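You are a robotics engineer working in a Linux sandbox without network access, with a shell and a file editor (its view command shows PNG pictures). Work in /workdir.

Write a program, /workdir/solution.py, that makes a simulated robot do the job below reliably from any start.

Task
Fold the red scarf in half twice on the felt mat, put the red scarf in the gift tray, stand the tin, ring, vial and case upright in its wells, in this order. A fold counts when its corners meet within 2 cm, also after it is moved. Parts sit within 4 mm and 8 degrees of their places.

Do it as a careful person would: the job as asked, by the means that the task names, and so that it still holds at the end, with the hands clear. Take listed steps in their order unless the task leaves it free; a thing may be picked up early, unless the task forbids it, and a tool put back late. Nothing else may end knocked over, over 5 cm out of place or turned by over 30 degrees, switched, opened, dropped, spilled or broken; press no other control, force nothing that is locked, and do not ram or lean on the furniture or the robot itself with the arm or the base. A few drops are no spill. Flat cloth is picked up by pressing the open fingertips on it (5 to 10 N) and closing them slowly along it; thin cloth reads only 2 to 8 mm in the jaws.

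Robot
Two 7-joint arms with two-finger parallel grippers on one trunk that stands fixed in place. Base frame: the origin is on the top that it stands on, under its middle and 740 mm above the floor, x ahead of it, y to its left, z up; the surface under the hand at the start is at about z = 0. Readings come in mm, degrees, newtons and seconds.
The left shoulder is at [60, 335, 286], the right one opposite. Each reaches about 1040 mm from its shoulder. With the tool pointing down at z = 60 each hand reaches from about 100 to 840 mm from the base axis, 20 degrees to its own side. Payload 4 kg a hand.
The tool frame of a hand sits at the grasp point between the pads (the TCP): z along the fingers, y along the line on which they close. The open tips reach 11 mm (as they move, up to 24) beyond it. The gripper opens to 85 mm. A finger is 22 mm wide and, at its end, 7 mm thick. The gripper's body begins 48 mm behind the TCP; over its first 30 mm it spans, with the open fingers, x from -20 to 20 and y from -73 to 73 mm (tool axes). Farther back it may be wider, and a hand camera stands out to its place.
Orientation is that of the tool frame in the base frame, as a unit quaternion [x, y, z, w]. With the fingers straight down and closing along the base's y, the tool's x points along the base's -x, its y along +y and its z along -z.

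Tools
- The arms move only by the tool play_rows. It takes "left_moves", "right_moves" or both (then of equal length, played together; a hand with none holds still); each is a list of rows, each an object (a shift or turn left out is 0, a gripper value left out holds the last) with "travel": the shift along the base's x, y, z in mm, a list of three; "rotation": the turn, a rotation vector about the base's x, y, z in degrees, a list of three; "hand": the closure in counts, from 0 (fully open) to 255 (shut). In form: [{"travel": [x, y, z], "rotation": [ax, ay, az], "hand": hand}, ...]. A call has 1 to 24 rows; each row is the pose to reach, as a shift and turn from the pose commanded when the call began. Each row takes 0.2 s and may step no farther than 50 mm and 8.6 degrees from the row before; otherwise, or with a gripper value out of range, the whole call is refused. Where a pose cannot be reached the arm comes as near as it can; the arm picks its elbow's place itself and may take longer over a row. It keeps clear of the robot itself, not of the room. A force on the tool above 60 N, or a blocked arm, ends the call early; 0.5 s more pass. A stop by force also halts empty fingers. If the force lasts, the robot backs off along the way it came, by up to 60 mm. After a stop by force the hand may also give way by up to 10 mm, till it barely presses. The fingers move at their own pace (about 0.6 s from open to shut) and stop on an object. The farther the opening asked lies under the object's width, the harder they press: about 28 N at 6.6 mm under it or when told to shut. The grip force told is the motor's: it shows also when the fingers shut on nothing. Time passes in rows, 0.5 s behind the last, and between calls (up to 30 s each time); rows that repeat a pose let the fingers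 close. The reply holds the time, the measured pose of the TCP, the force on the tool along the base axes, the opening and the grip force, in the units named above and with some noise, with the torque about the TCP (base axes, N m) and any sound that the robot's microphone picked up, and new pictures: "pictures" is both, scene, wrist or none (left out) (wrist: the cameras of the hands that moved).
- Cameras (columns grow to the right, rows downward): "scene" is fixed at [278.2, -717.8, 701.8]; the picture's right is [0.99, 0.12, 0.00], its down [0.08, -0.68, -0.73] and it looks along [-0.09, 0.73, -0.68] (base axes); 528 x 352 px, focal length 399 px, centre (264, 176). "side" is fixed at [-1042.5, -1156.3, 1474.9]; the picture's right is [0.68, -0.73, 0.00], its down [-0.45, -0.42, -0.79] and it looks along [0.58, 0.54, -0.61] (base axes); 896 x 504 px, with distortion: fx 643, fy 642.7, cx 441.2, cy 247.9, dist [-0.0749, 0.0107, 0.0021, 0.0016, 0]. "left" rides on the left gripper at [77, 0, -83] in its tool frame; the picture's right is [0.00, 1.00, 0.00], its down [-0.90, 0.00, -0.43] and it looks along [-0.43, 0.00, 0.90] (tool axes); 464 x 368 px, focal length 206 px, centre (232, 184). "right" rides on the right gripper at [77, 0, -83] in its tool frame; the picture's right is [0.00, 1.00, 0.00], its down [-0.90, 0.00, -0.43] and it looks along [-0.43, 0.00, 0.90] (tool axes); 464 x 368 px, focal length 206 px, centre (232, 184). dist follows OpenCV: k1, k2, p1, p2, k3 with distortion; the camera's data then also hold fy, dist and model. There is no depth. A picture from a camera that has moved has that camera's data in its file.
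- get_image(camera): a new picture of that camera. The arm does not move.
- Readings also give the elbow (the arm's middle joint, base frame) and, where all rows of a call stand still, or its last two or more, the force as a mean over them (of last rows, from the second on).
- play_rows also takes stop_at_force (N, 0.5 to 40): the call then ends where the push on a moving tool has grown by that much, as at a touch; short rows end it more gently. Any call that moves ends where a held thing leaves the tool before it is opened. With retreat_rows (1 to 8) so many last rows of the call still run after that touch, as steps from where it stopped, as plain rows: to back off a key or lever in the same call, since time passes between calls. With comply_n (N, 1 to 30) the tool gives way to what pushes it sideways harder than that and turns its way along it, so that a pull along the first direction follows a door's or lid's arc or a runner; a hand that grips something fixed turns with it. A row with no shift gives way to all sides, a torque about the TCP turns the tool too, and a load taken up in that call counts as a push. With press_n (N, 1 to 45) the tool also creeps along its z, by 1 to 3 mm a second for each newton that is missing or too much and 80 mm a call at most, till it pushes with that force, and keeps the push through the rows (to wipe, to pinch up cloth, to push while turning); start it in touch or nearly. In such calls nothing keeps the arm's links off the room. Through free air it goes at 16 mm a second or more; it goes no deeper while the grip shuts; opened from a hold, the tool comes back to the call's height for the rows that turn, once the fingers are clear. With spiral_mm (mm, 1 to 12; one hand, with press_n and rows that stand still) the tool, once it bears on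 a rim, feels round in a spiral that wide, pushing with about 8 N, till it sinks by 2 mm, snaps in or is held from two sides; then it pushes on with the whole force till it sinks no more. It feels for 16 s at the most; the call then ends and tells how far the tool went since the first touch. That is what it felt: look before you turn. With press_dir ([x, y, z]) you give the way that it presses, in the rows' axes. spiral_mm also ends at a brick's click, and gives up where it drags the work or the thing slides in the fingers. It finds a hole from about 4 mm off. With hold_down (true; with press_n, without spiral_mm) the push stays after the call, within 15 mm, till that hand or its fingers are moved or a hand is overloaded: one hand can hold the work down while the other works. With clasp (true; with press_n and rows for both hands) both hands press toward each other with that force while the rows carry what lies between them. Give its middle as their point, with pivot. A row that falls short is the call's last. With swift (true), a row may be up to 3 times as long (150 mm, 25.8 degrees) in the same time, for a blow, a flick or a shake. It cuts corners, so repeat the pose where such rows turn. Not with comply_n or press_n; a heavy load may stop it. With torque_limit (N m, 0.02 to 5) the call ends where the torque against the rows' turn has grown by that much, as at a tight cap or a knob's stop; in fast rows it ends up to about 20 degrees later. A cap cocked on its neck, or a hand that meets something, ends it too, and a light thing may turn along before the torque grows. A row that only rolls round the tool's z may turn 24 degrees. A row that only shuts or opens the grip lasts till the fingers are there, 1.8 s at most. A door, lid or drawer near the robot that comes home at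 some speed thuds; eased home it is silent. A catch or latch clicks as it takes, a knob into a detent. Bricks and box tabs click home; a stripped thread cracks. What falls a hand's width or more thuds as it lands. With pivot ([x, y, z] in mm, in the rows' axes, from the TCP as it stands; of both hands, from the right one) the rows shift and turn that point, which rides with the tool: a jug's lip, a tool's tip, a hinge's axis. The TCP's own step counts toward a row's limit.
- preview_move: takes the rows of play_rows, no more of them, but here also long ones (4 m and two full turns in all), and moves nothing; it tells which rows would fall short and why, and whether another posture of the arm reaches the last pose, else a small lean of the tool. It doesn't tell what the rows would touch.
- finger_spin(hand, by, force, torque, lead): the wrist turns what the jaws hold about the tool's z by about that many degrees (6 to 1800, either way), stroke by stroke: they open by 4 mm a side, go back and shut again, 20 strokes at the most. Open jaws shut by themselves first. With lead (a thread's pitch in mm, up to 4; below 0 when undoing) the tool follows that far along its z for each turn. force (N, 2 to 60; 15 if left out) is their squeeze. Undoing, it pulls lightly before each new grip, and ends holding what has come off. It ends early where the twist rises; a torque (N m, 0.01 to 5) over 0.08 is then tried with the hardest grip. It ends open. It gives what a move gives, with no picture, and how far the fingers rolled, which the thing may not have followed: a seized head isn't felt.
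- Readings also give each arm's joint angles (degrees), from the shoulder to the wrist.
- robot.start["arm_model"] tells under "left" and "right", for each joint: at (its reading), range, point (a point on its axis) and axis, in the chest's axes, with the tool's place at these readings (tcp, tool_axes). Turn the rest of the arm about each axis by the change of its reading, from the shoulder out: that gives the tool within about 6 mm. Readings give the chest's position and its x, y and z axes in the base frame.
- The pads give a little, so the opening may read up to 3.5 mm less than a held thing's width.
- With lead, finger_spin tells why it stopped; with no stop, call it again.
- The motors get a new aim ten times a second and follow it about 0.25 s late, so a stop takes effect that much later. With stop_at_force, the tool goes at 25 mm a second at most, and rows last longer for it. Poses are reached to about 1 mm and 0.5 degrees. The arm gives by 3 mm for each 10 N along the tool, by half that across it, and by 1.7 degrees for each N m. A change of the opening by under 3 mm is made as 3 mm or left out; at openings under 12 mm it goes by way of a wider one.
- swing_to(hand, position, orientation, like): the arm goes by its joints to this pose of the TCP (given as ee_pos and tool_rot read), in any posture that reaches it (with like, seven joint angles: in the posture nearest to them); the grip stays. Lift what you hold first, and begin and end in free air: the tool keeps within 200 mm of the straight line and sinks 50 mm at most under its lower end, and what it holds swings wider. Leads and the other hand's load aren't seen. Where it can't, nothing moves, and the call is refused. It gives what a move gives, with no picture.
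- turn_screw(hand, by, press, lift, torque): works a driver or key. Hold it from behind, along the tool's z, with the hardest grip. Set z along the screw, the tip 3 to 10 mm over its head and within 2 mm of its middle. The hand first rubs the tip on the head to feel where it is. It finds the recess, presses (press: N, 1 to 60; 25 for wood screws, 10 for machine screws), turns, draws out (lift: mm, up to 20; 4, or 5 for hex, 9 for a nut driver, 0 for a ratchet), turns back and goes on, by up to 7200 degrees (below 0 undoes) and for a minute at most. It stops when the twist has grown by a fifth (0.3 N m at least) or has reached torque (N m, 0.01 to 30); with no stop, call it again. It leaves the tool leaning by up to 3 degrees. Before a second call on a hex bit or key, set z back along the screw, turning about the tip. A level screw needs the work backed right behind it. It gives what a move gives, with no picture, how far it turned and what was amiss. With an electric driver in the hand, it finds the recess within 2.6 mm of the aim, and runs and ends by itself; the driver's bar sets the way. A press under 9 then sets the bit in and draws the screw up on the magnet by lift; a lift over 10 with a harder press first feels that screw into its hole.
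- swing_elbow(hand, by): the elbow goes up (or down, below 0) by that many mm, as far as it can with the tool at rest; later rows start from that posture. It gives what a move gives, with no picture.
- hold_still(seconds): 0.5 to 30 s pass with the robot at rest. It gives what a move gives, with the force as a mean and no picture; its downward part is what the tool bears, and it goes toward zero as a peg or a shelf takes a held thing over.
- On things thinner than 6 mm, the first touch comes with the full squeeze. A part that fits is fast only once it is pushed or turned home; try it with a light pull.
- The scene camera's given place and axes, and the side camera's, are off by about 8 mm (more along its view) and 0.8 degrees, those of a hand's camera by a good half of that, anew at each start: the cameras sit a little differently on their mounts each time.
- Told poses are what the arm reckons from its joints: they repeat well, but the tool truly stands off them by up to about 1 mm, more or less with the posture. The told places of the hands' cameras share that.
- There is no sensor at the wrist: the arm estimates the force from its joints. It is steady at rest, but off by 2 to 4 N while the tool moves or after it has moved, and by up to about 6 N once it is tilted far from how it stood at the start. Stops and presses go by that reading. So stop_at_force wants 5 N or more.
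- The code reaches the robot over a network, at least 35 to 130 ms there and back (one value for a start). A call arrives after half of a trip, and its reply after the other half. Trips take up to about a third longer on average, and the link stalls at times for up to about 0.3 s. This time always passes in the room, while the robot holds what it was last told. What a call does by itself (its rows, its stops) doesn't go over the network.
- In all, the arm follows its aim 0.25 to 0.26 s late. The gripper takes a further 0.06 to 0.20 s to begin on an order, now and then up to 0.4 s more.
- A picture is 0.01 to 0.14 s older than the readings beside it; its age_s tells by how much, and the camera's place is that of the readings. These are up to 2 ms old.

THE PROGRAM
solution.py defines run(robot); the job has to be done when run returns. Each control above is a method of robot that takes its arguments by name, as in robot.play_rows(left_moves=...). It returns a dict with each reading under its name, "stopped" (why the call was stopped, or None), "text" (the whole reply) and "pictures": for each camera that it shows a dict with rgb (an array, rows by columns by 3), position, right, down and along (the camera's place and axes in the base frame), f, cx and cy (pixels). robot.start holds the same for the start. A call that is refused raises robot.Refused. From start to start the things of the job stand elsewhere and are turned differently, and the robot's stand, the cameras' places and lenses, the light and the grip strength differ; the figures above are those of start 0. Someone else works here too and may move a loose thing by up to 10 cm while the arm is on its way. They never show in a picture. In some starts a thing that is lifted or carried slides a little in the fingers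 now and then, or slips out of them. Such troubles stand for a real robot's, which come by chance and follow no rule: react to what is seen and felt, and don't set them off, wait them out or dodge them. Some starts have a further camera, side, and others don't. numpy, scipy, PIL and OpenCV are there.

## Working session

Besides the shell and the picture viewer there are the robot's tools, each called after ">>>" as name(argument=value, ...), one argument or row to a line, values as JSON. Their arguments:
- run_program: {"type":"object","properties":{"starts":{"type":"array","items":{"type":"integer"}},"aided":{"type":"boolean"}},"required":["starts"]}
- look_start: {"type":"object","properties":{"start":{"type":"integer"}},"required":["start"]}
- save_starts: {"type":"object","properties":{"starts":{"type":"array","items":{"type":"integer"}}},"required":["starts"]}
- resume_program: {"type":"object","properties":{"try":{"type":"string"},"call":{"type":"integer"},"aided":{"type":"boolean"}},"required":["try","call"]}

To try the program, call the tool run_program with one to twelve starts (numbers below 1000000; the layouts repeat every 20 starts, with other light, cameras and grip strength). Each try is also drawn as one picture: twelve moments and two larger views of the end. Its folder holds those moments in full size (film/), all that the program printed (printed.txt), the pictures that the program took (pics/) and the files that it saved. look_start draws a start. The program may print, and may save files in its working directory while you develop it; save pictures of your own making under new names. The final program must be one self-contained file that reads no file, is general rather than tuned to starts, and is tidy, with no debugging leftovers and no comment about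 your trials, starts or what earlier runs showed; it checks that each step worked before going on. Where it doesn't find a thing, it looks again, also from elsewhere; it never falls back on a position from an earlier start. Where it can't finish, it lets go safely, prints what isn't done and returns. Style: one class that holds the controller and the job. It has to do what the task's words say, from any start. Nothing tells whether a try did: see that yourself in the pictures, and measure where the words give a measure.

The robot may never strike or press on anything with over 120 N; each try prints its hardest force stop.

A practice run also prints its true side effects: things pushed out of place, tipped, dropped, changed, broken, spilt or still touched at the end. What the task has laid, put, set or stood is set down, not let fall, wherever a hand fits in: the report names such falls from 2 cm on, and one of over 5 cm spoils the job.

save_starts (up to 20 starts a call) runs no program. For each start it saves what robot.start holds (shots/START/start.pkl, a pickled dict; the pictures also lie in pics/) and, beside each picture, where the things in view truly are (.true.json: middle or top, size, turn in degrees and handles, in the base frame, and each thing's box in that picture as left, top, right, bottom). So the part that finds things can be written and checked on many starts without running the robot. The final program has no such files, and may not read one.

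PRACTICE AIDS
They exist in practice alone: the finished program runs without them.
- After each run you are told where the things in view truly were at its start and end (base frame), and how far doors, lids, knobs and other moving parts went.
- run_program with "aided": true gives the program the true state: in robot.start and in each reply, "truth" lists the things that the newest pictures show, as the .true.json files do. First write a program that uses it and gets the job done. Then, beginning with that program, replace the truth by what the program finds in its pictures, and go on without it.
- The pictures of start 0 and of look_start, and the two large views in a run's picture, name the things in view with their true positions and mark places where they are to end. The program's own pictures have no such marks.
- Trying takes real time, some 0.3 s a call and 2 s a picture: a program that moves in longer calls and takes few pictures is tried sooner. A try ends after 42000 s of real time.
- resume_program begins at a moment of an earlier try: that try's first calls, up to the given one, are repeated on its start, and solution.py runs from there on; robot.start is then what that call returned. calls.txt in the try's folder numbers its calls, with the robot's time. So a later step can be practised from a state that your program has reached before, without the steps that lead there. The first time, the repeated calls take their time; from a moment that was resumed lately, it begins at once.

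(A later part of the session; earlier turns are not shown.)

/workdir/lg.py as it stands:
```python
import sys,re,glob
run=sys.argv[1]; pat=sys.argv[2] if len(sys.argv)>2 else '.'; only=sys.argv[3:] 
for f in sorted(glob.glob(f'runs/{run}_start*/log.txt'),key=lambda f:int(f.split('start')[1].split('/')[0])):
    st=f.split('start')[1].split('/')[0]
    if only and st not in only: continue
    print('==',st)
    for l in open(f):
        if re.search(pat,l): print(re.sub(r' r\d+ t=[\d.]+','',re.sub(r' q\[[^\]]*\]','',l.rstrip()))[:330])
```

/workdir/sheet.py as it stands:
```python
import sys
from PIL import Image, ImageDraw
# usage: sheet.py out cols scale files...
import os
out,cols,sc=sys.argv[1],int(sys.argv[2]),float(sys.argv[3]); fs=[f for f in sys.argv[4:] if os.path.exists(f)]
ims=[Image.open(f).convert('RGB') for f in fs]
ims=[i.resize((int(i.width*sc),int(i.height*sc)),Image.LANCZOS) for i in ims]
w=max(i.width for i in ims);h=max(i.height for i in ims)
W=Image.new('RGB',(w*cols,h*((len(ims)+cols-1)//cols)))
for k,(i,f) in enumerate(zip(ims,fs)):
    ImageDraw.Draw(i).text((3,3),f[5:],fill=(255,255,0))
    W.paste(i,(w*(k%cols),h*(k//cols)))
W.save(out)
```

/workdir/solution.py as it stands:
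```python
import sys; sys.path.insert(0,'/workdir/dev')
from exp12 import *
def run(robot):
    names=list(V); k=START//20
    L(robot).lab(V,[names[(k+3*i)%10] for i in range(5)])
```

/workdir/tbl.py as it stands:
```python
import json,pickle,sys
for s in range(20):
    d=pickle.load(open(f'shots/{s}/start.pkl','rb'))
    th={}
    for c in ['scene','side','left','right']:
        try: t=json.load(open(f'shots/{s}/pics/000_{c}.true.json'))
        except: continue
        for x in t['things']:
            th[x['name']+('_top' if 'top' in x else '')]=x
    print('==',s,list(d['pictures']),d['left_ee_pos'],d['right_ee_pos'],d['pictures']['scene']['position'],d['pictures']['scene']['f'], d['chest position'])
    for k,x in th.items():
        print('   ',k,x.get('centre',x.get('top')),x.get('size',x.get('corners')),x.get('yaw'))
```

View /workdir/start0/pics/000_side.png

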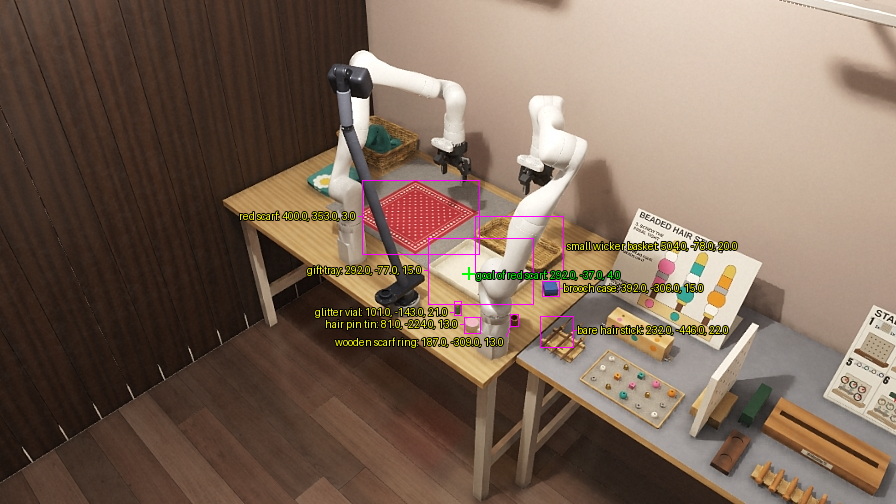

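```bash
cd /workdir && python3 tbl.py | cut -c1-260; ls runs/148_start66 | head -80 | tr '\n' ' '; ls runs/148_start66/film
```

```text
== 0 ['scene', 'right', 'left', 'side'] [426.1, 172.0, 248.2] [410.8, -207.2, 336.5] [ 278.2 -717.8  701.8] 399.2 [-0.0, -0.1, 285.8]
    red scarf [400.0, 353.0, 3.0] [[220.0, 533.0, 3.0], [220.0, 173.0, 3.0], [580.0, 173.0, 3.0], [580.0, 533.0, 3.0]] None
    felt mat_top [460.0, 373.0, 3.0] [580.0, 540.0] 90.0
    gift tray_top [292.0, -37.0, 4.0] [214.0, 212.0] 90.0
    hair pin tin [81.0, -224.0, 13.0] [50.0, 50.0, 25.0] -163.0
    wooden scarf ring [187.0, -309.0, 13.0] [32.0, 32.0, 26.0] 4.0
    glitter vial [101.0, -143.0, 21.0] [23.0, 23.0, 42.0] -26.0
    brooch case [392.0, -306.0, 15.0] [44.0, 44.0, 29.0] -133.0
    small wicker basket [504.0, -78.0, 20.0] [320.0, 170.0, 40.0] -91.0
    gift tray [292.0, -77.0, 15.0] [300.0, 218.0, 30.0] -90.0
    bare hair stick [232.0, -446.0, 22.0] [13.0, 13.0, 179.0] -90.0
== 1 ['scene', 'right', 'left', 'side'] [450.3, 93.2, 244.2] [545.0, -363.7, 264.3] [ 407.1 -695.6  743.9] 416.0 [0.1, -0.0, 285.6]
    red scarf [400.0, 353.0, 3.0] [[220.0, 533.0, 3.0], [220.0, 173.0, 3.0], [580.0, 173.0, 3.0], [580.0, 533.0, 3.0]] None
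    felt mat_top [460.0, 373.0, 3.0] [580.0, 540.0] 90.0
    gift tray_top [292.0, -37.0, 4.0] [214.0, 212.0] 90.0
    hair pin tin [217.0, -318.0, 13.0] [50.0, 50.0, 25.0] 50.0
    wooden scarf ring [302.0, -301.0, 13.0] [32.0, 32.0, 26.0] -33.0
    glitter vial [503.0, -315.0, 21.0] [23.0, 23.0, 42.0] 85.0
    brooch case [396.0, -309.0, 15.0] [44.0, 44.0, 29.0] -169.0
    small wicker basket [566.0, -109.0, 20.0] [320.0, 170.0, 40.0] -74.0
    hair stick pattern card [619.0, -645.0, 133.0] [420.0, 193.0, 265.0] -90.0
    gift tray [292.0, -77.0, 15.0] [300.0, 218.0, 30.0] -90.0
    bare hair stick [232.0, -522.0, 22.0] [13.0, 13.0, 179.0] -90.0
    stick rest [210.0, -485.0, 11.0] [115.0, 85.0, 22.0] -90.0
== 2 ['scene', 'right', 'left', 'side'] [371.9, -53.7, 243.8] [409.0, -523.0, 319.8] [-362.3 -921.5  917.7] 483.6 [-0.1, 0.1, 285.7]
    red scarf [400.0, 153.0, 3.0] [[220.0, 333.0, 3.0], [220.0, -27.0, 3.0], [580.0, -27.0, 3.0], [580.0, 333.0, 3.0]] None
    felt mat_top [460.0, 173.0, 3.0] [580.0, 540.0] 90.0
    gift tray_top [292.0, -237.0, 4.0] [214.0, 212.0] 90.0
    hair pin tin [545.0, -533.0, 13.0] [50.0, 50.0, 25.0] -57.0
    wooden scarf ring [162.0, -542.0, 13.0] [32.0, 32.0, 26.0] -142.0
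    glitter vial [370.0, -502.0, 21.0] [23.0, 23.0, 42.0] 82.0
    brooch case [302.0, -531.0, 15.0] [44.0, 44.0, 29.0] -171.0
    gift tray [292.0, -277.0, 15.0] [300.0, 218.0, 30.0] -90.0
    small wicker basket [531.0, -291.0, 20.0] [320.0, 170.0, 40.0] -88.0
    bare hair stick [232.0, -722.0, 22.0] [13.0, 13.0, 179.0] -90.0
    stick rest [210.0, -685.0, 11.0] [115.0, 85.0, 22.0] -90.0
    hair stick pattern card [619.0, -845.0, 133.0] [420.0, 193.0, 265.0] -90.0
== 3 ['scene', 'right', 'left', 'side'] [439.0, 137.2, 278.8] [426.8, -171.4, 296.0] [-162.4 -319.  1034.3] 308.9 [0.0, -0.2, 285.8]
    red scarf [400.0, 353.0, 3.0] [[220.0, 533.0, 3.0], [220.0, 173.0, 3.0], [580.0, 173.0, 3.0], [580.0, 533.0, 3.0]] None
    felt mat_top [460.0, 373.0, 3.0] [580.0, 540.0] 90.0
    gift tray_top [292.0, -37.0, 4.0] [214.0, 212.0] 90.0
    hair pin tin [21.0, -241.0, 13.0] [50.0, 50.0, 25.0] 1.0
    wooden scarf ring [322.0, -288.0, 13.0] [32.0, 32.0, 26.0] 91.0
    glitter vial [374.0, -270.0, 21.0] [23.0, 23.0, 42.0] -58.0
    brooch case [108.0, -138.0, 15.0] [44.0, 44.0, 29.0] 102.0
    small wicker basket [523.0, -125.0, 20.0] [320.0, 170.0, 40.0] -90.0
    gift tray [292.0, -77.0, 15.0] [300.0, 218.0, 30.0] -90.0
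    bare hair stick [232.0, -446.0, 22.0] [13.0, 13.0, 179.0] -90.0
== 4 ['scene', 'right', 'left', 'side'] [452.4, -83.9, 326.6] [206.6, -781.5, 277.0] [ 605.7 -782.6 1050. ] 344.9 [-0.2, -0.0, 285.7]
    red scarf [400.0, 53.0, 3.0] [[220.0, 233.0, 3.0], [220.0, -127.0, 3.0], [580.0, -127.0, 3.0], [580.0, 233.0, 3.0]] None
    felt mat_top [460.0, 73.0, 3.0] [580.0, 540.0] 90.0
    gift tray_top [292.0, -337.0, 4.0] [214.0, 212.0] 90.0
    hair pin tin [566.0, -609.0, 13.0] [50.0, 50.0, 25.0] 148.0
    wooden scarf ring [144.0, -638.0, 13.0] [32.0, 32.0, 26.0] 179.0
    glitter vial [202.0, -559.0, 21.0] [23.0, 23.0, 42.0] -104.0
    brooch case [487.0, -625.0, 15.0] [44.0, 44.0, 29.0] 161.0
    bare hair stick [232.0, -822.0, 22.0] [13.0, 13.0, 179.0] -90.0
    stick rest [210.0, -785.0, 11.0] [115.0, 85.0, 22.0] -90.0
    pearl bead [260.0, -930.0, 11.0] [18.0, 18.0, 13.0] -90.0
    spacer bead [160.0, -930.0, 8.0] [17.0, 17.0, 8.0] -90.0
    bead tray [210.0, -1030.0, 5.0] [260.0, 160.0, 9.0] -90.0
    small wicker basket [498.0, -390.0, 20.0] [320.0, 170.0, 40.0] -91.0
== 5 ['scene', 'right', 'left', 'side'] [446.8, 106.9, 322.5] [490.6, -234.2, 273.6] [-398.6 -991.1 1336.3] 483.6 [-0.0, 0.0, 285.8]
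    red scarf [400.0, 353.0, 3.0] [[220.0, 533.0, 3.0], [220.0, 173.0, 3.0], [580.0, 173.0, 3.0], [580.0, 533.0, 3.0]] None
    felt mat_top [460.0, 373.0, 3.0] [580.0, 540.0] 90.0
    gift tray_top [292.0, -37.0, 4.0] [214.0, 212.0] 90.0
    hair pin tin [571.0, -369.0, 13.0] [50.0, 50.0, 25.0] -5.0
    wooden scarf ring [125.0, -100.0, 13.0] [32.0, 32.0, 26.0] -146.0
    glitter vial [258.0, -361.0, 21.0] [23.0, 23.0, 42.0] -35.0
    brooch case [419.0, -350.0, 15.0] [44.0, 44.0, 29.0] 14.0
    small wicker basket [527.0, -110.0, 20.0] [320.0, 170.0, 40.0] -92.0
    gift tray [292.0, -77.0, 15.0] [300.0, 218.0, 30.0] -90.0
    bare hair stick [232.0, -484.0, 22.0] [13.0, 13.0, 179.0] -90.0
== 6 ['scene', 'right', 'left', 'side'] [376.1, -3.0, 248.8] [61.8, -676.4, 325.2] [  167.7 -1346.8   982.4] 483.6 [-0.1, 0.0, 285.8]
    red scarf [400.0, -47.0, 3.0] [[220.0, 133.0, 3.0], [220.0, -227.0, 3.0], [580.0, -227.0, 3.0], [580.0, 133.0, 3.0]] None
    felt mat_top [460.0, -27.0, 3.0] [580.0, 540.0] 90.0
    gift tray_top [292.0, -438.0, 4.0] [214.0, 212.0] 90.0
    hair pin tin [269.0, -767.0, 13.0] [50.0, 50.0, 25.0] 86.0
    wooden scarf ring [412.0, -722.0, 13.0] [32.0, 32.0, 26.0] 141.0
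    glitter vial [91.0, -730.0, 21.0] [23.0, 23.0, 42.0] -140.0
    brooch case [123.0, -661.0, 15.0] [44.0, 44.0, 29.0] 90.0
    bare hair stick [232.0, -923.0, 22.0] [13.0, 13.0, 179.0] -90.0
    stick rest [210.0, -885.0, 11.0] [115.0, 85.0, 22.0] -90.0
    gift tray [292.0, -478.0, 15.0] [300.0, 218.0, 30.0] -90.0
    folded teal t-shirt [355.0, 372.0, 10.0] [189.0, 229.0, 21.0] -91.0
== 7 ['scene', 'right', 'left', 'side'] [436.9, 140.8, 297.7] [479.5, -255.9, 339.9] [ 604.2 -591.8  830.7] 399.9 [0.1, -0.0, 285.8]
    red scarf [400.0, 353.0, 3.0] [[220.0, 533.0, 3.0], [220.0, 173.0, 3.0], [580.0, 173.0, 3.0], [580.0, 533.0, 3.0]] None
    felt mat_top [460.0, 373.0, 3.0] [580.0, 540.0] 90.0
    gift tray_top [292.0, -37.0, 4.0] [214.0, 212.0] 90.0
    hair pin tin [210.0, -329.0, 13.0] [50.0, 50.0, 25.0] -32.0
    wooden scarf ring [321.0, -326.0, 13.0] [32.0, 32.0, 26.0] -25.0
    glitter vial [134.0, -225.0, 21.0] [23.0, 23.0, 42.0] 160.0
    brooch case [548.0, -322.0, 15.0] [44.0, 44.0, 29.0] -35.0
    small wicker basket [529.0, -102.0, 20.0] [320.0, 170.0, 40.0] -93.0
    gift tray [292.0, -77.0, 15.0] [300.0, 218.0, 30.0] -90.0
== 8 ['scene', 'right', 'left', 'side'] [506.8, 196.0, 244.6] [459.7, -289.6, 244.9] [ 641.6 -708.3  690.7] 413.6 [-0.1, -0.1, 285.7]
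    red scarf [400.0, 353.0, 3.0] [[220.0, 533.0, 3.0], [220.0, 173.0, 3.0], [580.0, 173.0, 3.0], [580.0, 533.0, 3.0]] None
    felt mat_top [460.0, 373.0, 3.0] [580.0, 540.0] 90.0
    gift tray_top [292.0, -37.0, 4.0] [214.0, 212.0] 90.0
    hair pin tin [267.0, -333.0, 13.0] [50.0, 50.0, 25.0] -120.0
    wooden scarf ring [85.0, -215.0, 13.0] [32.0, 32.0, 26.0] -64.0
    glitter vial [419.0, -371.0, 21.0] [23.0, 23.0, 42.0] 118.0
    brooch case [506.0, -316.0, 15.0] [44.0, 44.0, 29.0] 105.0
    small wicker basket [502.0, -87.0, 20.0] [320.0, 170.0, 40.0] -92.0
    gift tray [292.0, -77.0, 15.0] [300.0, 218.0, 30.0] -90.0
    bare hair stick [232.0, -522.0, 22.0] [13.0, 13.0, 179.0] -90.0
    stick rest [210.0, -485.0, 11.0] [115.0, 85.0, 22.0] -90.0
    hair stick pattern card [619.0, -645.0, 133.0] [420.0, 193.0, 265.0] -90.0
== 9 ['scene', 'right', 'left', 'side'] [543.6, -6.6, 326.9] [207.7, -781.3, 302.5] [  368.1 -1141.1   714.4] 376.4 [-0.1, 0.0, 285.7]
    red scarf [350.0, -97.0, 3.0] [[170.0, 83.0, 3.0], [170.0, -277.0, 3.0], [530.0, -277.0, 3.0], [530.0, 83.0, 3.0]] None
    felt mat_top [410.0, -77.0, 3.0] [580.0, 540.0] 90.0
    gift tray_top [242.0, -487.0, 4.0] [214.0, 212.0] 90.0
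    hair pin tin [11.0, -748.0, 13.0] [50.0, 50.0, 25.0] 102.0
    wooden scarf ring [230.0, -786.0, 13.0] [32.0, 32.0, 26.0] 177.0
    glitter vial [86.0, -677.0, 21.0] [23.0, 23.0, 42.0] -39.0
    brooch case [464.0, -746.0, 15.0] [44.0, 44.0, 29.0] -91.0
    bare hair stick [182.0, -972.0, 22.0] [13.0, 13.0, 179.0] -90.0
    stick rest [160.0, -935.0, 11.0] [115.0, 85.0, 22.0] -90.0
    gift tray [242.0, -527.0, 15.0] [300.0, 218.0, 30.0] -90.0
    pearl bead [160.0, -1080.0, 11.0] [18.0, 18.0, 13.0] -90.0
    spacer bead [110.0, -1080.0, 8.0] [17.0, 17.0, 8.0] -90.0
== 10 ['scene', 'right', 'left', 'side'] [417.1, 193.6, 282.4] [502.5, -208.5, 255.2] [  210.3 -1038.    900. ] 483.6 [0.2, 0.1, 285.8]
    red scarf [400.0, 353.0, 3.0] [[220.0, 533.0, 3.0], [220.0, 173.0, 3.0], [580.0, 173.0, 3.0], [580.0, 533.0, 3.0]] None
    felt mat_top [460.0, 373.0, 3.0] [580.0, 540.0] 90.0
    gift tray_top [292.0, -37.0, 4.0] [214.0, 212.0] 90.0
    hair pin tin [593.0, -300.0, 13.0] [50.0, 50.0, 25.0] 20.0
    wooden scarf ring [355.0, -286.0, 13.0] [32.0, 32.0, 26.0] 100.0
    glitter vial [115.0, -228.0, 21.0] [23.0, 23.0, 42.0] -153.0
    brooch case [450.0, -291.0, 15.0] [44.0, 44.0, 29.0] 18.0
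    small wicker basket [512.0, -85.0, 20.0] [320.0, 170.0, 40.0] -89.0
    gift tray [292.0, -77.0, 15.0] [300.0, 218.0, 30.0] -90.0
    bare hair stick [232.0, -446.0, 22.0] [13.0, 13.0, 179.0] -90.0
== 11 ['scene', 'right', 'left', 'side'] [537.5, -81.0, 325.0] [67.9, -805.2, 238.7] [ 336.8 -900.1 1023.7] 386.1 [0.1, -0.1, 285.8]
    red scarf [400.0, 53.0, 3.0] [[220.0, 233.0, 3.0], [220.0, -127.0, 3.0], [580.0, -127.0, 3.0], [580.0, 233.0, 3.0]] None
    felt mat_top [460.0, 73.0, 3.0] [580.0, 540.0] 90.0
    gift tray_top [292.0, -337.0, 4.0] [214.0, 212.0] 90.0
    hair pin tin [389.0, -616.0, 13.0] [50.0, 50.0, 25.0] -72.0
    wooden scarf ring [167.0, -580.0, 13.0] [32.0, 32.0, 26.0] 93.0
    glitter vial [100.0, -637.0, 21.0] [23.0, 23.0, 42.0] 35.0
    brooch case [513.0, -626.0, 15.0] [44.0, 44.0, 29.0] 39.0
    bare hair stick [232.0, -746.0, 22.0] [13.0, 13.0, 179.0] -90.0
    stick rest [210.0, -785.0, 11.0] [115.0, 85.0, 22.0] -90.0
    spacer bead [160.0, -930.0, 8.0] [17.0, 17.0, 8.0] -90.0
    pearl bead [260.0, -930.0, 11.0] [18.0, 18.0, 13.0] -90.0
    bead tray [210.0, -1030.0, 5.0] [260.0, 160.0, 9.0] -90.0
    small wicker basket [522.0, -391.0, 20.0] [320.0, 170.0, 40.0] -99.0
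== 12 ['scene', 'right', 'left', 'side'] [542.4, -31.0, 289.2] [210.2, -782.0, 282.0] [  304.7 -1118.4   709.6] 404.8 [-0.1, -0.1, 285.7]
    red scarf [350.0, 3.0, 3.0] [[170.0, 183.0, 3.0], [170.0, -177.0, 3.0], [530.0, -177.0, 3.0], [530.0, 183.0, 3.0]] None
    felt mat_top [410.0, 23.0, 3.0] [580.0, 540.0] 90.0
    gift tray_top [242.0, -387.0, 4.0] [214.0, 212.0] 90.0
    hair pin tin [75.0, -614.0, 13.0] [50.0, 50.0, 25.0] 163.0
    wooden scarf ring [369.0, -690.0, 13.0] [32.0, 32.0, 26.0] 30.0
    glitter vial [469.0, -695.0, 21.0] [23.0, 23.0, 42.0] -77.0
    brooch case [290.0, -664.0, 15.0] [44.0, 44.0, 29.0] -11.0
    bare hair stick [182.0, -872.0, 22.0] [13.0, 13.0, 179.0] -90.0
    stick rest [160.0, -835.0, 11.0] [115.0, 85.0, 22.0] -90.0
    pearl bead [160.0, -980.0, 11.0] [18.0, 18.0, 13.0] -90.0
    spacer bead [110.0, -980.0, 8.0] [17.0, 17.0, 8.0] -90.0
    bead tray [160.0, -1080.0, 5.0] [260.0, 160.0, 9.0] -90.0
    gift tray [242.0, -427.0, 15.0] [300.0, 218.0, 30.0] -90.0
== 13 ['scene', 'right', 'left', 'side'] [542.0, -41.4, 305.8] [208.6, -781.8, 294.0] [ 657.6 -983.3  832.7] 390.3 [0.1, -0.2, 285.7]
    red scarf [400.0, 53.0, 3.0] [[220.0, 233.0, 3.0], [220.0, -127.0, 3.0], [580.0, -127.0, 3.0], [580.0, 233.0, 3.0]] None
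    felt mat_top [460.0, 73.0, 3.0] [580.0, 540.0] 90.0
    gift tray_top [292.0, -337.0, 4.0] [214.0, 212.0] 90.0
    hair pin tin [490.0, -626.0, 13.0] [50.0, 50.0, 25.0] -103.0
    wooden scarf ring [248.0, -629.0, 13.0] [32.0, 32.0, 26.0] 62.0
    glitter vial [131.0, -597.0, 21.0] [23.0, 23.0, 42.0] -55.0
    brooch case [358.0, -616.0, 15.0] [44.0, 44.0, 29.0] -176.0
    bare hair stick [232.0, -822.0, 22.0] [13.0, 13.0, 179.0] -90.0
    stick rest [210.0, -785.0, 11.0] [115.0, 85.0, 22.0] -90.0
    pearl bead [260.0, -930.0, 11.0] [18.0, 18.0, 13.0] -90.0
    spacer bead [160.0, -930.0, 8.0] [17.0, 17.0, 8.0] -90.0
    bead tray [210.0, -1030.0, 5.0] [260.0, 160.0, 9.0] -90.0
== 14 ['scene', 'right', 'left', 'side'] [372.8, -52.3, 251.7] [345.3, -502.0, 241.4] [ 135.7 -870.7  816.7] 358.0 [0.0, 0.1, 285.7]
    red scarf [400.0, 53.0, 3.0] [[220.0, 233.0, 3.0], [220.0, -127.0, 3.0], [580.0, -127.0, 3.0], [580.0, 233.0, 3.0]] None
    felt mat_top [460.0, 73.0, 3.0] [580.0, 540.0] 90.0
    gift tray_top [292.0, -337.0, 4.0] [214.0, 212.0] 90.0
    hair pin tin [150.0, -597.0, 13.0] [50.0, 50.0, 25.0] -50.0
    wooden scarf ring [526.0, -609.0, 13.0] [32.0, 32.0, 26.0] 136.0
    glitter vial [460.0, -618.0, 21.0] [23.0, 23.0, 42.0] 139.0
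    brooch case [389.0, -598.0, 15.0] [44.0, 44.0, 29.0] -114.0
    gift tray [292.0, -377.0, 15.0] [300.0, 218.0, 30.0] -90.0
    small wicker basket [496.0, -387.0, 20.0] [320.0, 170.0, 40.0] -90.0
    bare hair stick [232.0, -822.0, 22.0] [13.0, 13.0, 179.0] -90.0
    stick rest [210.0, -785.0, 11.0] [115.0, 85.0, 22.0] -90.0
== 15 ['scene', 'right', 'left', 'side'] [540.1, -59.5, 292.2] [205.6, -780.3, 261.1] [  622.6 -1565.6  1309.7] 483.6 [-0.2, 0.0, 285.8]
    red scarf [350.0, 3.0, 3.0] [[170.0, 183.0, 3.0], [170.0, -177.0, 3.0], [530.0, -177.0, 3.0], [530.0, 183.0, 3.0]] None
    felt mat_top [410.0, 23.0, 3.0] [580.0, 540.0] 90.0
    gift tray_top [242.0, -388.0, 4.0] [214.0, 212.0] 90.0
    hair pin tin [44.0, -629.0, 13.0] [50.0, 50.0, 25.0] 74.0
    wooden scarf ring [260.0, -647.0, 13.0] [32.0, 32.0, 26.0] -21.0
    glitter vial [366.0, -710.0, 21.0] [23.0, 23.0, 42.0] 144.0
    brooch case [429.0, -690.0, 15.0] [44.0, 44.0, 29.0] -3.0
    bare hair stick [182.0, -873.0, 22.0] [13.0, 13.0, 179.0] -90.0
    stick rest [160.0, -835.0, 11.0] [115.0, 85.0, 22.0] -90.0
    pearl bead [160.0, -980.0, 11.0] [18.0, 18.0, 13.0] -90.0
    spacer bead [110.0, -980.0, 8.0] [17.0, 17.0, 8.0] -90.0
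    bead tray [160.0, -1080.0, 5.0] [260.0, 160.0, 9.0] -90.0
    gift tray [242.0, -428.0, 15.0] [300.0, 218.0, 30.0] -90.0
== 16 ['scene', 'right', 'left', 'side'] [450.6, 90.7, 270.0] [462.4, -286.4, 302.2] [ 607.4 -758.   655. ] 444.7 [-0.1, 0.0, 285.7]
    red scarf [400.0, 303.0, 3.0] [[220.0, 483.0, 3.0], [220.0, 123.0, 3.0], [580.0, 123.0, 3.0], [580.0, 483.0, 3.0]] None
    felt mat_top [460.0, 323.0, 3.0] [580.0, 540.0] 90.0
    gift tray_top [292.0, -87.0, 4.0] [214.0, 212.0] 90.0
    hair pin tin [237.0, -346.0, 13.0] [50.0, 50.0, 25.0] -85.0
    wooden scarf ring [433.0, -378.0, 13.0] [32.0, 32.0, 26.0] 1.0
    glitter vial [605.0, -348.0, 21.0] [23.0, 23.0, 42.0] -138.0
    brooch case [329.0, -384.0, 15.0] [44.0, 44.0, 29.0] 121.0
    small wicker basket [496.0, -137.0, 20.0] [320.0, 170.0, 40.0] -90.0
    gift tray [292.0, -127.0, 15.0] [300.0, 218.0, 30.0] -90.0
    bare hair stick [232.0, -534.0, 22.0] [13.0, 13.0, 179.0] -90.0
== 17 ['scene', 'right', 'left', 'side'] [443.0, 122.4, 297.0] [474.9, -263.8, 270.9] [ 205.6 -734.5  658.1] 397.8 [0.0, 0.1, 285.8]
    red scarf [400.0, 353.0, 3.0] [[220.0, 533.0, 3.0], [220.0, 173.0, 3.0], [580.0, 173.0, 3.0], [580.0, 533.0, 3.0]] None
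    felt mat_top [460.0, 373.0, 3.0] [580.0, 540.0] 90.0
    gift tray_top [292.0, -38.0, 4.0] [214.0, 212.0] 90.0
    hair pin tin [338.0, -333.0, 13.0] [50.0, 50.0, 25.0] 129.0
    wooden scarf ring [109.0, -187.0, 13.0] [32.0, 32.0, 26.0] 130.0
    glitter vial [527.0, -282.0, 21.0] [23.0, 23.0, 42.0] -107.0
    brooch case [194.0, -327.0, 15.0] [44.0, 44.0, 29.0] -143.0
    small wicker basket [516.0, -85.0, 20.0] [320.0, 170.0, 40.0] -87.0
    gift tray [292.0, -78.0, 15.0] [300.0, 218.0, 30.0] -90.0
    bare hair stick [232.0, -523.0, 22.0] [13.0, 13.0, 179.0] -90.0
    stick rest [210.0, -485.0, 11.0] [115.0, 85.0, 22.0] -90.0
    hair stick pattern card [619.0, -645.0, 133.0] [420.0, 193.0, 265.0] -90.0
== 18 ['scene', 'right', 'left', 'side'] [507.4, 193.7, 284.8] [499.0, -337.4, 319.1] [351.1 884.1 884.4] 310.2 [0.0, 0.0, 285.7]
    red scarf [350.0, 353.0, 3.0] [[170.0, 533.0, 3.0], [170.0, 173.0, 3.0], [530.0, 173.0, 3.0], [530.0, 533.0, 3.0]] None
    felt mat_top [410.0, 373.0, 3.0] [580.0, 540.0] 90.0
    gift tray_top [242.0, -37.0, 4.0] [214.0, 212.0] 90.0
    hair pin tin [373.0, -303.0, 13.0] [50.0, 50.0, 25.0] -97.0
    wooden scarf ring [189.0, -349.0, 13.0] [32.0, 32.0, 26.0] 143.0
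    glitter vial [449.0, -348.0, 21.0] [23.0, 23.0, 42.0] 24.0
    brooch case [179.0, -275.0, 15.0] [44.0, 44.0, 29.0] -66.0
    small wicker basket [482.0, -85.0, 20.0] [320.0, 170.0, 40.0] -90.0
    hair stick pattern card [569.0, -645.0, 133.0] [420.0, 193.0, 265.0] -90.0
== 19 ['scene', 'right', 'left', 'side'] [543.5, -5.0, 292.1] [207.7, -781.4, 245.4] [  387.  -1384.7   928.1] 483.6 [-0.0, -0.1, 285.8]
    red scarf [350.0, 3.0, 3.0] [[170.0, 183.0, 3.0], [170.0, -177.0, 3.0], [530.0, -177.0, 3.0], [530.0, 183.0, 3.0]] None
    felt mat_top [410.0, 23.0, 3.0] [580.0, 540.0] 90.0
    gift tray_top [242.0, -387.0, 4.0] [214.0, 212.0] 90.0
    hair pin tin [191.0, -636.0, 13.0] [50.0, 50.0, 25.0] 131.0
    wooden scarf ring [418.0, -670.0, 13.0] [32.0, 32.0, 26.0] 155.0
    glitter vial [38.0, -625.0, 21.0] [23.0, 23.0, 42.0] -22.0
    brooch case [319.0, -651.0, 15.0] [44.0, 44.0, 29.0] -34.0
    bare hair stick [182.0, -872.0, 22.0] [13.0, 13.0, 179.0] -90.0
    stick rest [160.0, -835.0, 11.0] [115.0, 85.0, 22.0] -90.0
    pearl bead [160.0, -980.0, 11.0] [18.0, 18.0, 13.0] -90.0
    spacer bead [110.0, -980.0, 8.0] [17.0, 17.0, 8.0] -90.0
    bead tray [160.0, -1080.0, 5.0] [260.0, 160.0, 9.0] -90.0
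    gift tray [242.0, -427.0, 15.0] [300.0, 218.0, 30.0] -90.0
calls.txt film film.png log.txt pics printed.txt solution.py v006_survey_left.pkl v006_survey_left.png v007_survey_right.pkl v007_survey_right.png v010_study_scarf_left.pkl v010_study_scarf_left.png v012_study_scarf_left.pkl v012_study_scarf_left.png v014_study_scarf_left.pkl v014_study_scarf_left.png v016_study_scarf_left.pkl v016_study_scarf_left.png v019_study_scarf_right.pkl v019_study_scarf_right.png v021_study_scarf_right.pkl v021_study_scarf_right.png v023_study_scarf_right.pkl v023_study_scarf_right.png v025_study_scarf_right.pkl v025_study_scarf_right.png v033_ridge_left.pkl v033_ridge_left.png v034_ridge_right.pkl v034_ridge_right.png v043_outline_from_right.pkl v043_outline_from_right.png v051_outline_from_right.pkl v051_outline_from_right.png v064_left_behind_right.pkl v064_left_behind_right.png v069_outline_from_right.pkl v069_outline_from_right.png v080_left_behind_right.pkl v080_left_behind_right.png v085_outline_from_right.pkl v085_outline_from_right.png v098_left_behind_right.pkl v098_left_behind_right.png v103_outline_from_right.pkl v103_outline_from_right.png 00_0s.png
01_24s.png
02_37s.png
03_57s.png
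04_71s.png
05_89s.png
06_103s.png
07_122s.png
08_138s.png
09_166s.png
10_185s.png
11_216s.png
```

```bash
cd /workdir && python3 sheet.py /tmp/a.png 2 1.3 runs/148_start66/v051_outline_from_right.png runs/148_start64/v052_outline_from_right.png runs/148_start66/film/06_103s.png runs/148_start66/film/05_89s.png; python3 lg.py 148 '^R (lay1|flip|tray|seen)' | cut -c1-120
```

```text
== 60
R lay1 [[146,180],[142,-180],[154,-185],[156,175]] d [-10,5] [-12,5]
R seen [154.3,180.9] [151.9,-182.9] shift [0.8,2.8]
R flip [[1,7],[-17,5],[-8,-1],[-6,8]] z [5,3,4,4] max 18 top 37 op 0.24
R tray [[14,8],[-8,-6],[-6,-4],[2,4]] z [19,6,7,4] max 29 top 39 op 0.19
== 61
R lay1 [[117,183],[118,-176],[162,-179],[151,181]] d [-34,2] [-44,3]
R seen [151.5,185.4] [161.0,-179.1] shift [10.4,-0.1]
R flip [[-18,15],[-43,5],[-3,1],[1,4]] z [14,3,3,3] max 44 top 38 op 0.24
R tray [[6,5],[-12,-16],[1,4],[6,7]] z [26,4,4,4] max 35 top 35 op 0.2
== 62
R lay1 [[148,181],[144,-179],[147,-184],[157,176]] d [-9,5] [-3,5]
R seen [154.9,179.9] [146.9,-183.3] shift [-3.7,6.1]
R flip [[-1,6],[-5,4],[-2,-1],[-2,11]] z [6,3,3,5] max 12 top 26 op 0.26
R tray [[4,-1],[-4,2],[-5,-1],[6,1]] z [9,7,6,8] max 11 top 42 op 0.2
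== 63
R lay1 [[147,182],[148,-178],[153,-186],[156,174]] d [-9,8] [-5,8]
R seen [155.7,180.6] [150.9,-183.1] shift [-1.1,4.3]
R flip [[0,3],[-9,7],[-7,-1],[-6,8]] z [5,3,4,4] max 10 top 33 op 0.24
R tray [[8,5],[-3,-1],[-5,-4],[1,1]] z [4,4,4,4] max 16 top 41 op 0.18
== 64
R lay1 [[154,184],[160,-176],[161,-181],[159,180]] d [-5,4] [-1,5]
R seen [158.3,182.5] [160.2,-179.7] shift [4.3,3.2]
R flip [[-1,0],[0,7],[0,2],[-7,0]] z [5,3,4,4] max 10 top 24 op 0.25
R tray [[78,60],[-16,-20],[-32,-26],[-31,-14]] z [5,6,4,18] max 139 top 71 op 0.13
== 65
R lay1 [[145,180],[146,-180],[157,-185],[158,175]] d [-13,5] [-11,5]
R seen [157.8,180.8] [155.2,-182.1] shift [0.7,3.5]
R flip [[-1,8],[-6,6],[1,-1],[-1,9]] z [5,3,4,4] max 10 top 39 op 0.24
R tray [[18,-1],[-4,-3],[-10,1],[-4,3]] z [27,4,7,6] max 34 top 43 op 0.2
== 66
R lay1 [[159,179],[155,-181],[161,-183],[160,177]] d [-1,2] [-6,2]
R seen [159.6,180.0] [161.5,-181.5] shift [4.3,-0.3]
R flip [[0,1],[-3,6],[1,4],[-8,0]] z [4,3,4,4] max 10 top 26 op 0.25
R tray [[32,-35],[-33,37],[-28,34],[28,-35]] z [14,5,9,12] max 97 top 34 op 0.23
== 67
R lay1 [[149,183],[152,-178],[161,-182],[160,178]] d [-11,5] [-9,4]
R seen [158.3,179.9] [159.2,-181.1] shift [3.5,0.7]
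R flip [[2,2],[-9,11],[-4,6],[0,5]] z [5,3,4,4] max 14 top 36 op 0.25
R tray [[4,4],[-2,-2],[-2,-2],[0,0]] z [6,6,5,4] max 9 top 41 op 0.2
== 68
R lay1 [[148,185],[158,-175],[160,-182],[160,178]] d [-12,7] [-2,7]
R seen [159.0,182.6] [158.5,-182.2] shift [2.3,3.2]
R flip [[1,3],[-2,9],[-1,1],[1,9]] z [4,3,4,4] max 8 top 28 op 0.25
R tray [[2,-2],[1,2],[-4,0],[0,0]] z [11,5,6,5] max 8 top 47 op 0.2
== 69
R lay1 [[146,187],[162,-173],[161,-180],[156,180]] d [-10,7] [1,7]
R seen [156.7,186.3] [161.3,-178.9] shift [6.5,4.6]
R flip [[1,6],[-3,6],[-4,-1],[-5,9]] z [5,3,4,4] max 10 top 26 op 0.26
R tray [[1,-4],[0,5],[-3,1],[1,-3]] z [4,4,4,5] max 9 top 44 op 0.2
== 70
R lay1 [[149,182],[147,-179],[161,-181],[158,179]] d [-9,3] [-14,2]
R seen [156.3,180.2] [157.8,-178.8] shift [4.0,2.3]
R flip [[1,6],[-16,1],[-4,-1],[-6,1]] z [5,3,4,4] max 18 top 25 op 0.26
R tray [[10,5],[-5,-4],[-3,-2],[-1,0]] z [11,4,5,4] max 19 top 43 op 0.2
== 71
R lay1 [[149,186],[160,-174],[160,-179],[156,181]] d [-7,5] [0,5]
R seen [154.1,184.1] [158.9,-178.7] shift [6.6,2.8]
R flip [[0,1],[0,7],[1,3],[-3,6]] z [5,3,4,4] max 6 top 29 op 0.25
R tray [[-1,-4],[3,-1],[-1,4],[-1,0]] z [8,7,8,7] max 8 top 43 op 0.2
```

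View /tmp/a.png

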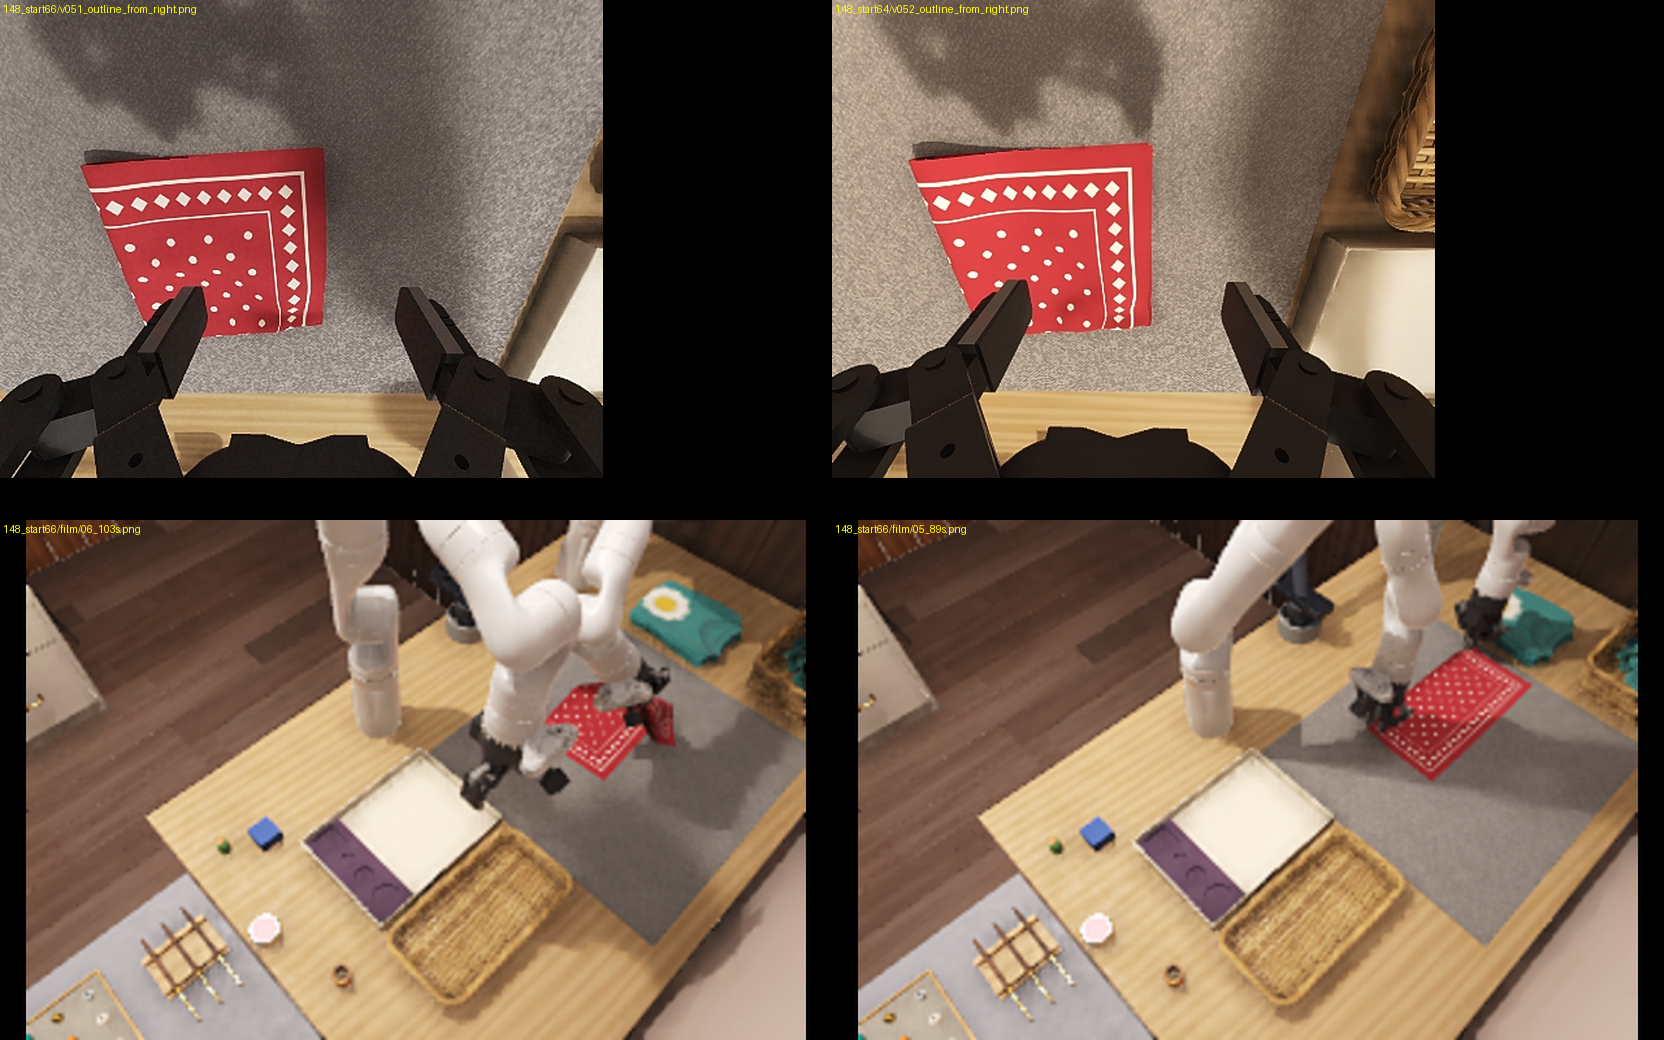

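```bash
cd /workdir && python3 lg.py 017 '^R' | cut -c1-170 | head -90; cat runs/017_start*/solution.py | head -5; grep -n "def " dev/fold.py
```

```text
== 0
R lift1 [3,16] [-19,17] top 212 op 0.11 W 1.6 1.6
R lay1 [15,4] [15,-2] top 20 op 0.44 W 1.6 1.6
R fold1 [15,4] [15,-3] top 10 op 0.45 W 22.4 21.6
R lift2 [[23,31],[10,114],[-33,-75],[1,-69]] z [3,23,82,69] max 203 top 216 op 0.1 W 2.0 1.6
R lay2 [[-7,46],[4,128],[3,-88],[1,-86]] z [39,23,3,3] max 217 top 39 op 0.23 W 2.0 1.6
R fold2 [[-8,47],[4,130],[1,-92],[2,-85]] z [39,23,3,3] max 223 top 39 op 0.24 W 26.0 25.6
R pinch3 [[-12,45],[6,133],[4,-92],[2,-87]] z [39,19,3,3] max 226 top 39 op 0.22 W 2.0 1.6
R lift3 [[-7,38],[5,120],[-4,-80],[5,-78]] z [86,106,109,105] max 201 top 243 op 0.09 W 2.0 1.6
R lay3 [[-9,36],[2,129],[2,-81],[6,-84]] z [40,38,12,4] max 216 top 54 op 0.21 W 2.0 1.6
R tray [[-11,38],[6,128],[0,-82],[5,-85]] z [41,37,6,4] max 216 top 54 op 0.21 W 18.0 17.6
R corners-bay [-25,23]
== 20
R lift1 [-22,19] [-19,24] top 218 op 0.12 W 1.6 1.6
R lay1 [14,1] [15,14] top 23 op 0.45 W 1.6 1.6
R fold1 [14,0] [15,11] top 18 op 0.46 W 21.6 21.6
R lift2 [[20,-15],[-8,23],[-28,7],[17,-14]] z [46,55,55,64] max 54 top 223 op 0.07 W 2.0 2.0
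R lay2 [[11,-12],[-9,18],[-14,2],[12,-8]] z [3,7,7,3] max 36 top 31 op 0.2 W 2.0 2.0
R fold2 [[11,-12],[-8,19],[-15,2],[12,-8]] z [3,6,8,3] max 36 top 29 op 0.21 W 26.0 26.0
R pinch3 [[8,-12],[-8,17],[-10,1],[10,-7]] z [3,8,6,3] max 34 top 28 op 0.18 W 2.0 2.0
R lift3 [[10,-15],[-3,23],[-9,0],[3,-9]] z [112,104,108,123] max 41 top 254 op 0.06 W 2.0 2.0
R lay3 [[9,-12],[-9,20],[-8,0],[7,-7]] z [4,7,5,7] max 37 top 38 op 0.18 W 2.0 2.0
R tray [[9,-13],[-8,20],[-7,0],[7,-7]] z [4,6,5,6] max 37 top 29 op 0.18 W 18.0 18.0
R corners-bay [-17,-79]
== 40
R lift1 [2,14] [0,15] top 219 op 0.08 W 2.0 1.6
R lay1 [15,7] [15,-12] top 21 op 0.47 W 2.0 1.6
R fold1 [14,5] [15,-11] top 21 op 0.49 W 22.0 21.6
R lift2 [[6,34],[1,19],[-23,-24],[16,-30]] z [10,30,54,68] max 87 top 221 op 0.07 W 2.3 1.6
R lay2 [[-23,38],[4,27],[0,-29],[18,-37]] z [3,3,6,3] max 85 top 46 op 0.22 W 2.3 1.6
R fold2 [[-22,38],[4,27],[0,-28],[18,-37]] z [3,3,6,3] max 85 top 39 op 0.23 W 26.4 25.6
R pinch3 [[-23,38],[4,26],[0,-28],[18,-37]] z [3,3,6,3] max 85 top 41 op 0.2 W 2.3 1.6
R lift3 [[12,38],[5,30],[-20,-33],[2,-34]] z [72,83,91,104] max 80 top 248 op 0.08 W 2.3 1.6
R lay3 [[-6,36],[-18,28],[0,-26],[22,-39]] z [4,4,4,4] max 80 top 40 op 0.21 W 2.3 1.6
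R tray [[-4,37],[-18,28],[0,-26],[22,-40]] z [4,4,4,4] max 81 top 41 op 0.21 W 18.5 17.6
R corners-bay [-44,-27]
== 60
R lift1 [-20,18] [-14,17] top 215 op 0.1 W 2.1 1.6
R lay1 [15,7] [15,-1] top 19 op 0.48 W 2.1 1.6
R fold1 [14,7] [14,-3] top 17 op 0.49 W 22.1 21.6
R lift2 [[42,69],[-48,73],[-17,-65],[23,-76]] z [3,3,40,51] max 172 top 213 op 0.12 W 1.6 0.8
R lay2 [[9,62],[-17,109],[-1,-88],[8,-84]] z [3,12,3,3] max 198 top 56 op 0.27 W 1.6 0.8
R fold2 [[10,63],[-18,109],[-2,-90],[10,-83]] z [3,10,3,3] max 200 top 49 op 0.28 W 25.5 26.0
R pinch3 [[8,64],[-18,110],[0,-90],[10,-84]] z [3,12,3,3] max 201 top 48 op 0.26 W 1.6 1.6
R lift3 [[25,89],[-24,103],[-6,-100],[4,-93]] z [43,74,92,95] max 205 top 238 op 0.09 W 1.6 1.6
R lay3 [[16,95],[-12,90],[-6,-95],[2,-91]] z [4,44,4,4] max 191 top 86 op 0.23 W 1.6 1.6
R tray [[21,96],[-14,94],[-8,-98],[1,-90]] z [4,38,4,4] max 196 top 83 op 0.24 W 17.7 17.7
R corners-bay [-33,12]
== 80
R lift1 [1,8] [-28,11] top 218 op 0.09 W 1.5 1.5
R lay1 [14,2] [6,13] top 24 op 0.47 W 1.5 1.5
R fold1 [13,1] [5,13] top 23 op 0.49 W 21.6 21.6
R lift2 [[41,56],[-37,84],[4,-61],[-8,-78]] z [3,3,57,62] max 175 top 222 op 0.11 W 1.5 2.0
R lay2 [[-18,59],[-33,91],[18,-74],[33,-76]] z [3,49,8,5] max 185 top 76 op 0.26 W 1.5 2.0
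R fold2 [[-16,60],[-35,92],[19,-76],[33,-76]] z [3,47,8,8] max 185 top 74 op 0.27 W 25.6 26.0
R pinch3 [[-17,61],[-27,93],[15,-77],[30,-78]] z [3,52,8,8] max 186 top 70 op 0.25 W 1.5 2.0
R lift3 [[35,72],[-42,90],[7,-86],[1,-75]] z [64,68,130,127] max 193 top 249 op 0.11 W 1.5 2.0
R lay3 [[-1,63],[-31,79],[11,-77],[22,-66]] z [22,73,6,17] max 175 top 93 op 0.22 W 1.5 2.0
R tray [[-2,63],[-36,86],[14,-80],[25,-69]] z [27,65,5,18] max 183 top 83 op 0.23 W 17.6 18.1
R corners-bay [-25,12]
== 100
R lift1 [-24,26] [-27,28] top 217 op 0.1 W 1.6 1.6
R lay1 [27,-4] [27,-12] top 27 op 0.44 W 1.9 1.6
R fold1 [25,0] [25,-13] top 19 op 0.46 W 22.1 21.8
R lift2 [[31,79],[-11,64],[-30,-67],[11,-75]] z [3,8,58,73] max 170 top 224 op 0.11 W 1.9 1.9
R lay2 [[22,97],[-14,72],[-16,-81],[8,-89]] z [4,6,54,71] max 198 top 220 op 0.11 W 1.9 1.9
R fold2 [[12,97],[-17,66],[-7,-81],[12,-83]] z [17,3,3,3] max 181 top 113 op 0.16 W 25.9 25.9
== 120
R lift1 [-14,12] [-40,13] top 219 op 0.09 W 1.5 1.5
R lay1 [60,-19] [10,9] top 26 op 0.47 W 1.5 1.5
R fold1 [57,-19] [9,9] top 27 op 0.48 W 21.6 21.6
R lift2 [[58,40],[-44,68],[-13,-68],[0,-41]] z [3,3,54,71] max 149 top 214 op 0.11 W 0.9 0.9
R lay2 [[-16,55],[-26,102],[6,-92],[34,-66]] z [5,12,22,18] max 197 top 57 op 0.28 W 0.9 0.9
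R fold2 [[-14,54],[-25,104],[5,-92],[33,-66]] z [4,10,21,18] max 198 top 54 op 0.28 W 26.1 26.1
R pinch3 [[-16,53],[-18,108],[8,-92],[27,-68]] z [4,14,14,19] max 202 top 62 op 0.25 W 0.9 1.5
R lift3 [[40,72],[2,105],[-30,-107],[-12,-69]] z [23,65,120,114] max 221 top 246 op 0.1 W 0.3 1.5
R lay3 [[-3,61],[-22,92],[9,-95],[16,-58]] z [4,48,4,19] max 195 top 94 op 0.23 W 0.0 1.5
R tray [[-1,62],[-23,92],[9,-96],[15,-59]] z [4,46,4,19] max 195 top 92 op 0.24 W 18.3 17.7
R corners-bay [-28,-4]
== 140
R lift1 [51,92] [-303,46] top 219 op 0.46 W 2.1 0.0
R lay1 [111,25] [-64,155] top 48 op 0.3 W 2.1 0.0
R fold1 [112,25] [-64,154] top 49 op 0.31 W 21.9 21.9
R lift2 [[113,-58],[-75,110],[-34,-23],[-4,-30]] z [20,7,3,33] max 252 top 76 op 0.24 W 2.1 1.2
R lay2 [[122,-54],[-100,52],[-85,12],[62,-9]] z [76,109,3,97] max 248 top 189 op 0.13 W 1.5 1.2
R fold2 [[114,3],[-98,60],[-55,-8],[38,-54]] z [3,3,3,3] max 220 top 57 op 0.25 W 25.5 26.1
== 162
R lift1 [-262,49] [-16,63] top 212 op 0.42 W 0.0 1.7
R lay1 [-209,172] [42,5] top 74 op 0.29 W 0.0 0.7
R fold1 [-210,172] [40,1] top 77 op 0.3 W 22.1 22.1
import sys; sys.path.insert(0,'/workdir/dev')
from fold import *
def run(robot):
    b=Fo(robot); b.note(robot.start); k=START//20%12
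    th=(10,14)[k%2]; F=(12,30)[k//2%2]; w2,th2,F2=((33,12,25),(48,8,15),(68,3,9))[k%3]; log('PAR',th,F,w2,th2,F2)
4:    def lean(s,side,pos,yaw,minx=300):
13:    def duo(s,c,z,ang,half,yaws,minx=0):
16:    def pinch1(s,at,w,F,st=4.0,keep=0,z=0):
28:    def mv(s,g,**k):
31:    def pinch(s,at,w,F,name,need=0.35,dw=5,**k):
42:    def go(s,L,**k): return s.mv({h:[p[h] for p in L] for h in SIDES},**k)
43:    def report(s,name):
49:def fold1(b,th=6,F=42,w=33):
58:def arc(b,O,H,beta,rho,dl,sg=1,ze=40,dyaw=0):
65:def fold1m(b,th=6,F=42,w=33):
74:def arcm(b,O,H,beta,rho,dl,end=(0,0),ze=40):
81:def yaw_for(d,lo=30):
84:def funnel(b,h,u,gap=30,over=5,z=3):
91:def edge_pinch(b,h,e,n,w=60,ins=30,F=8,z=5):
97:def fold2(b,O,H,beta=28,rho=0.9,dl=50,end=(0,0)):
104:def straddle(b,h,T,u,d,F,yaw,adv=0,st=4.0,w=85):
```

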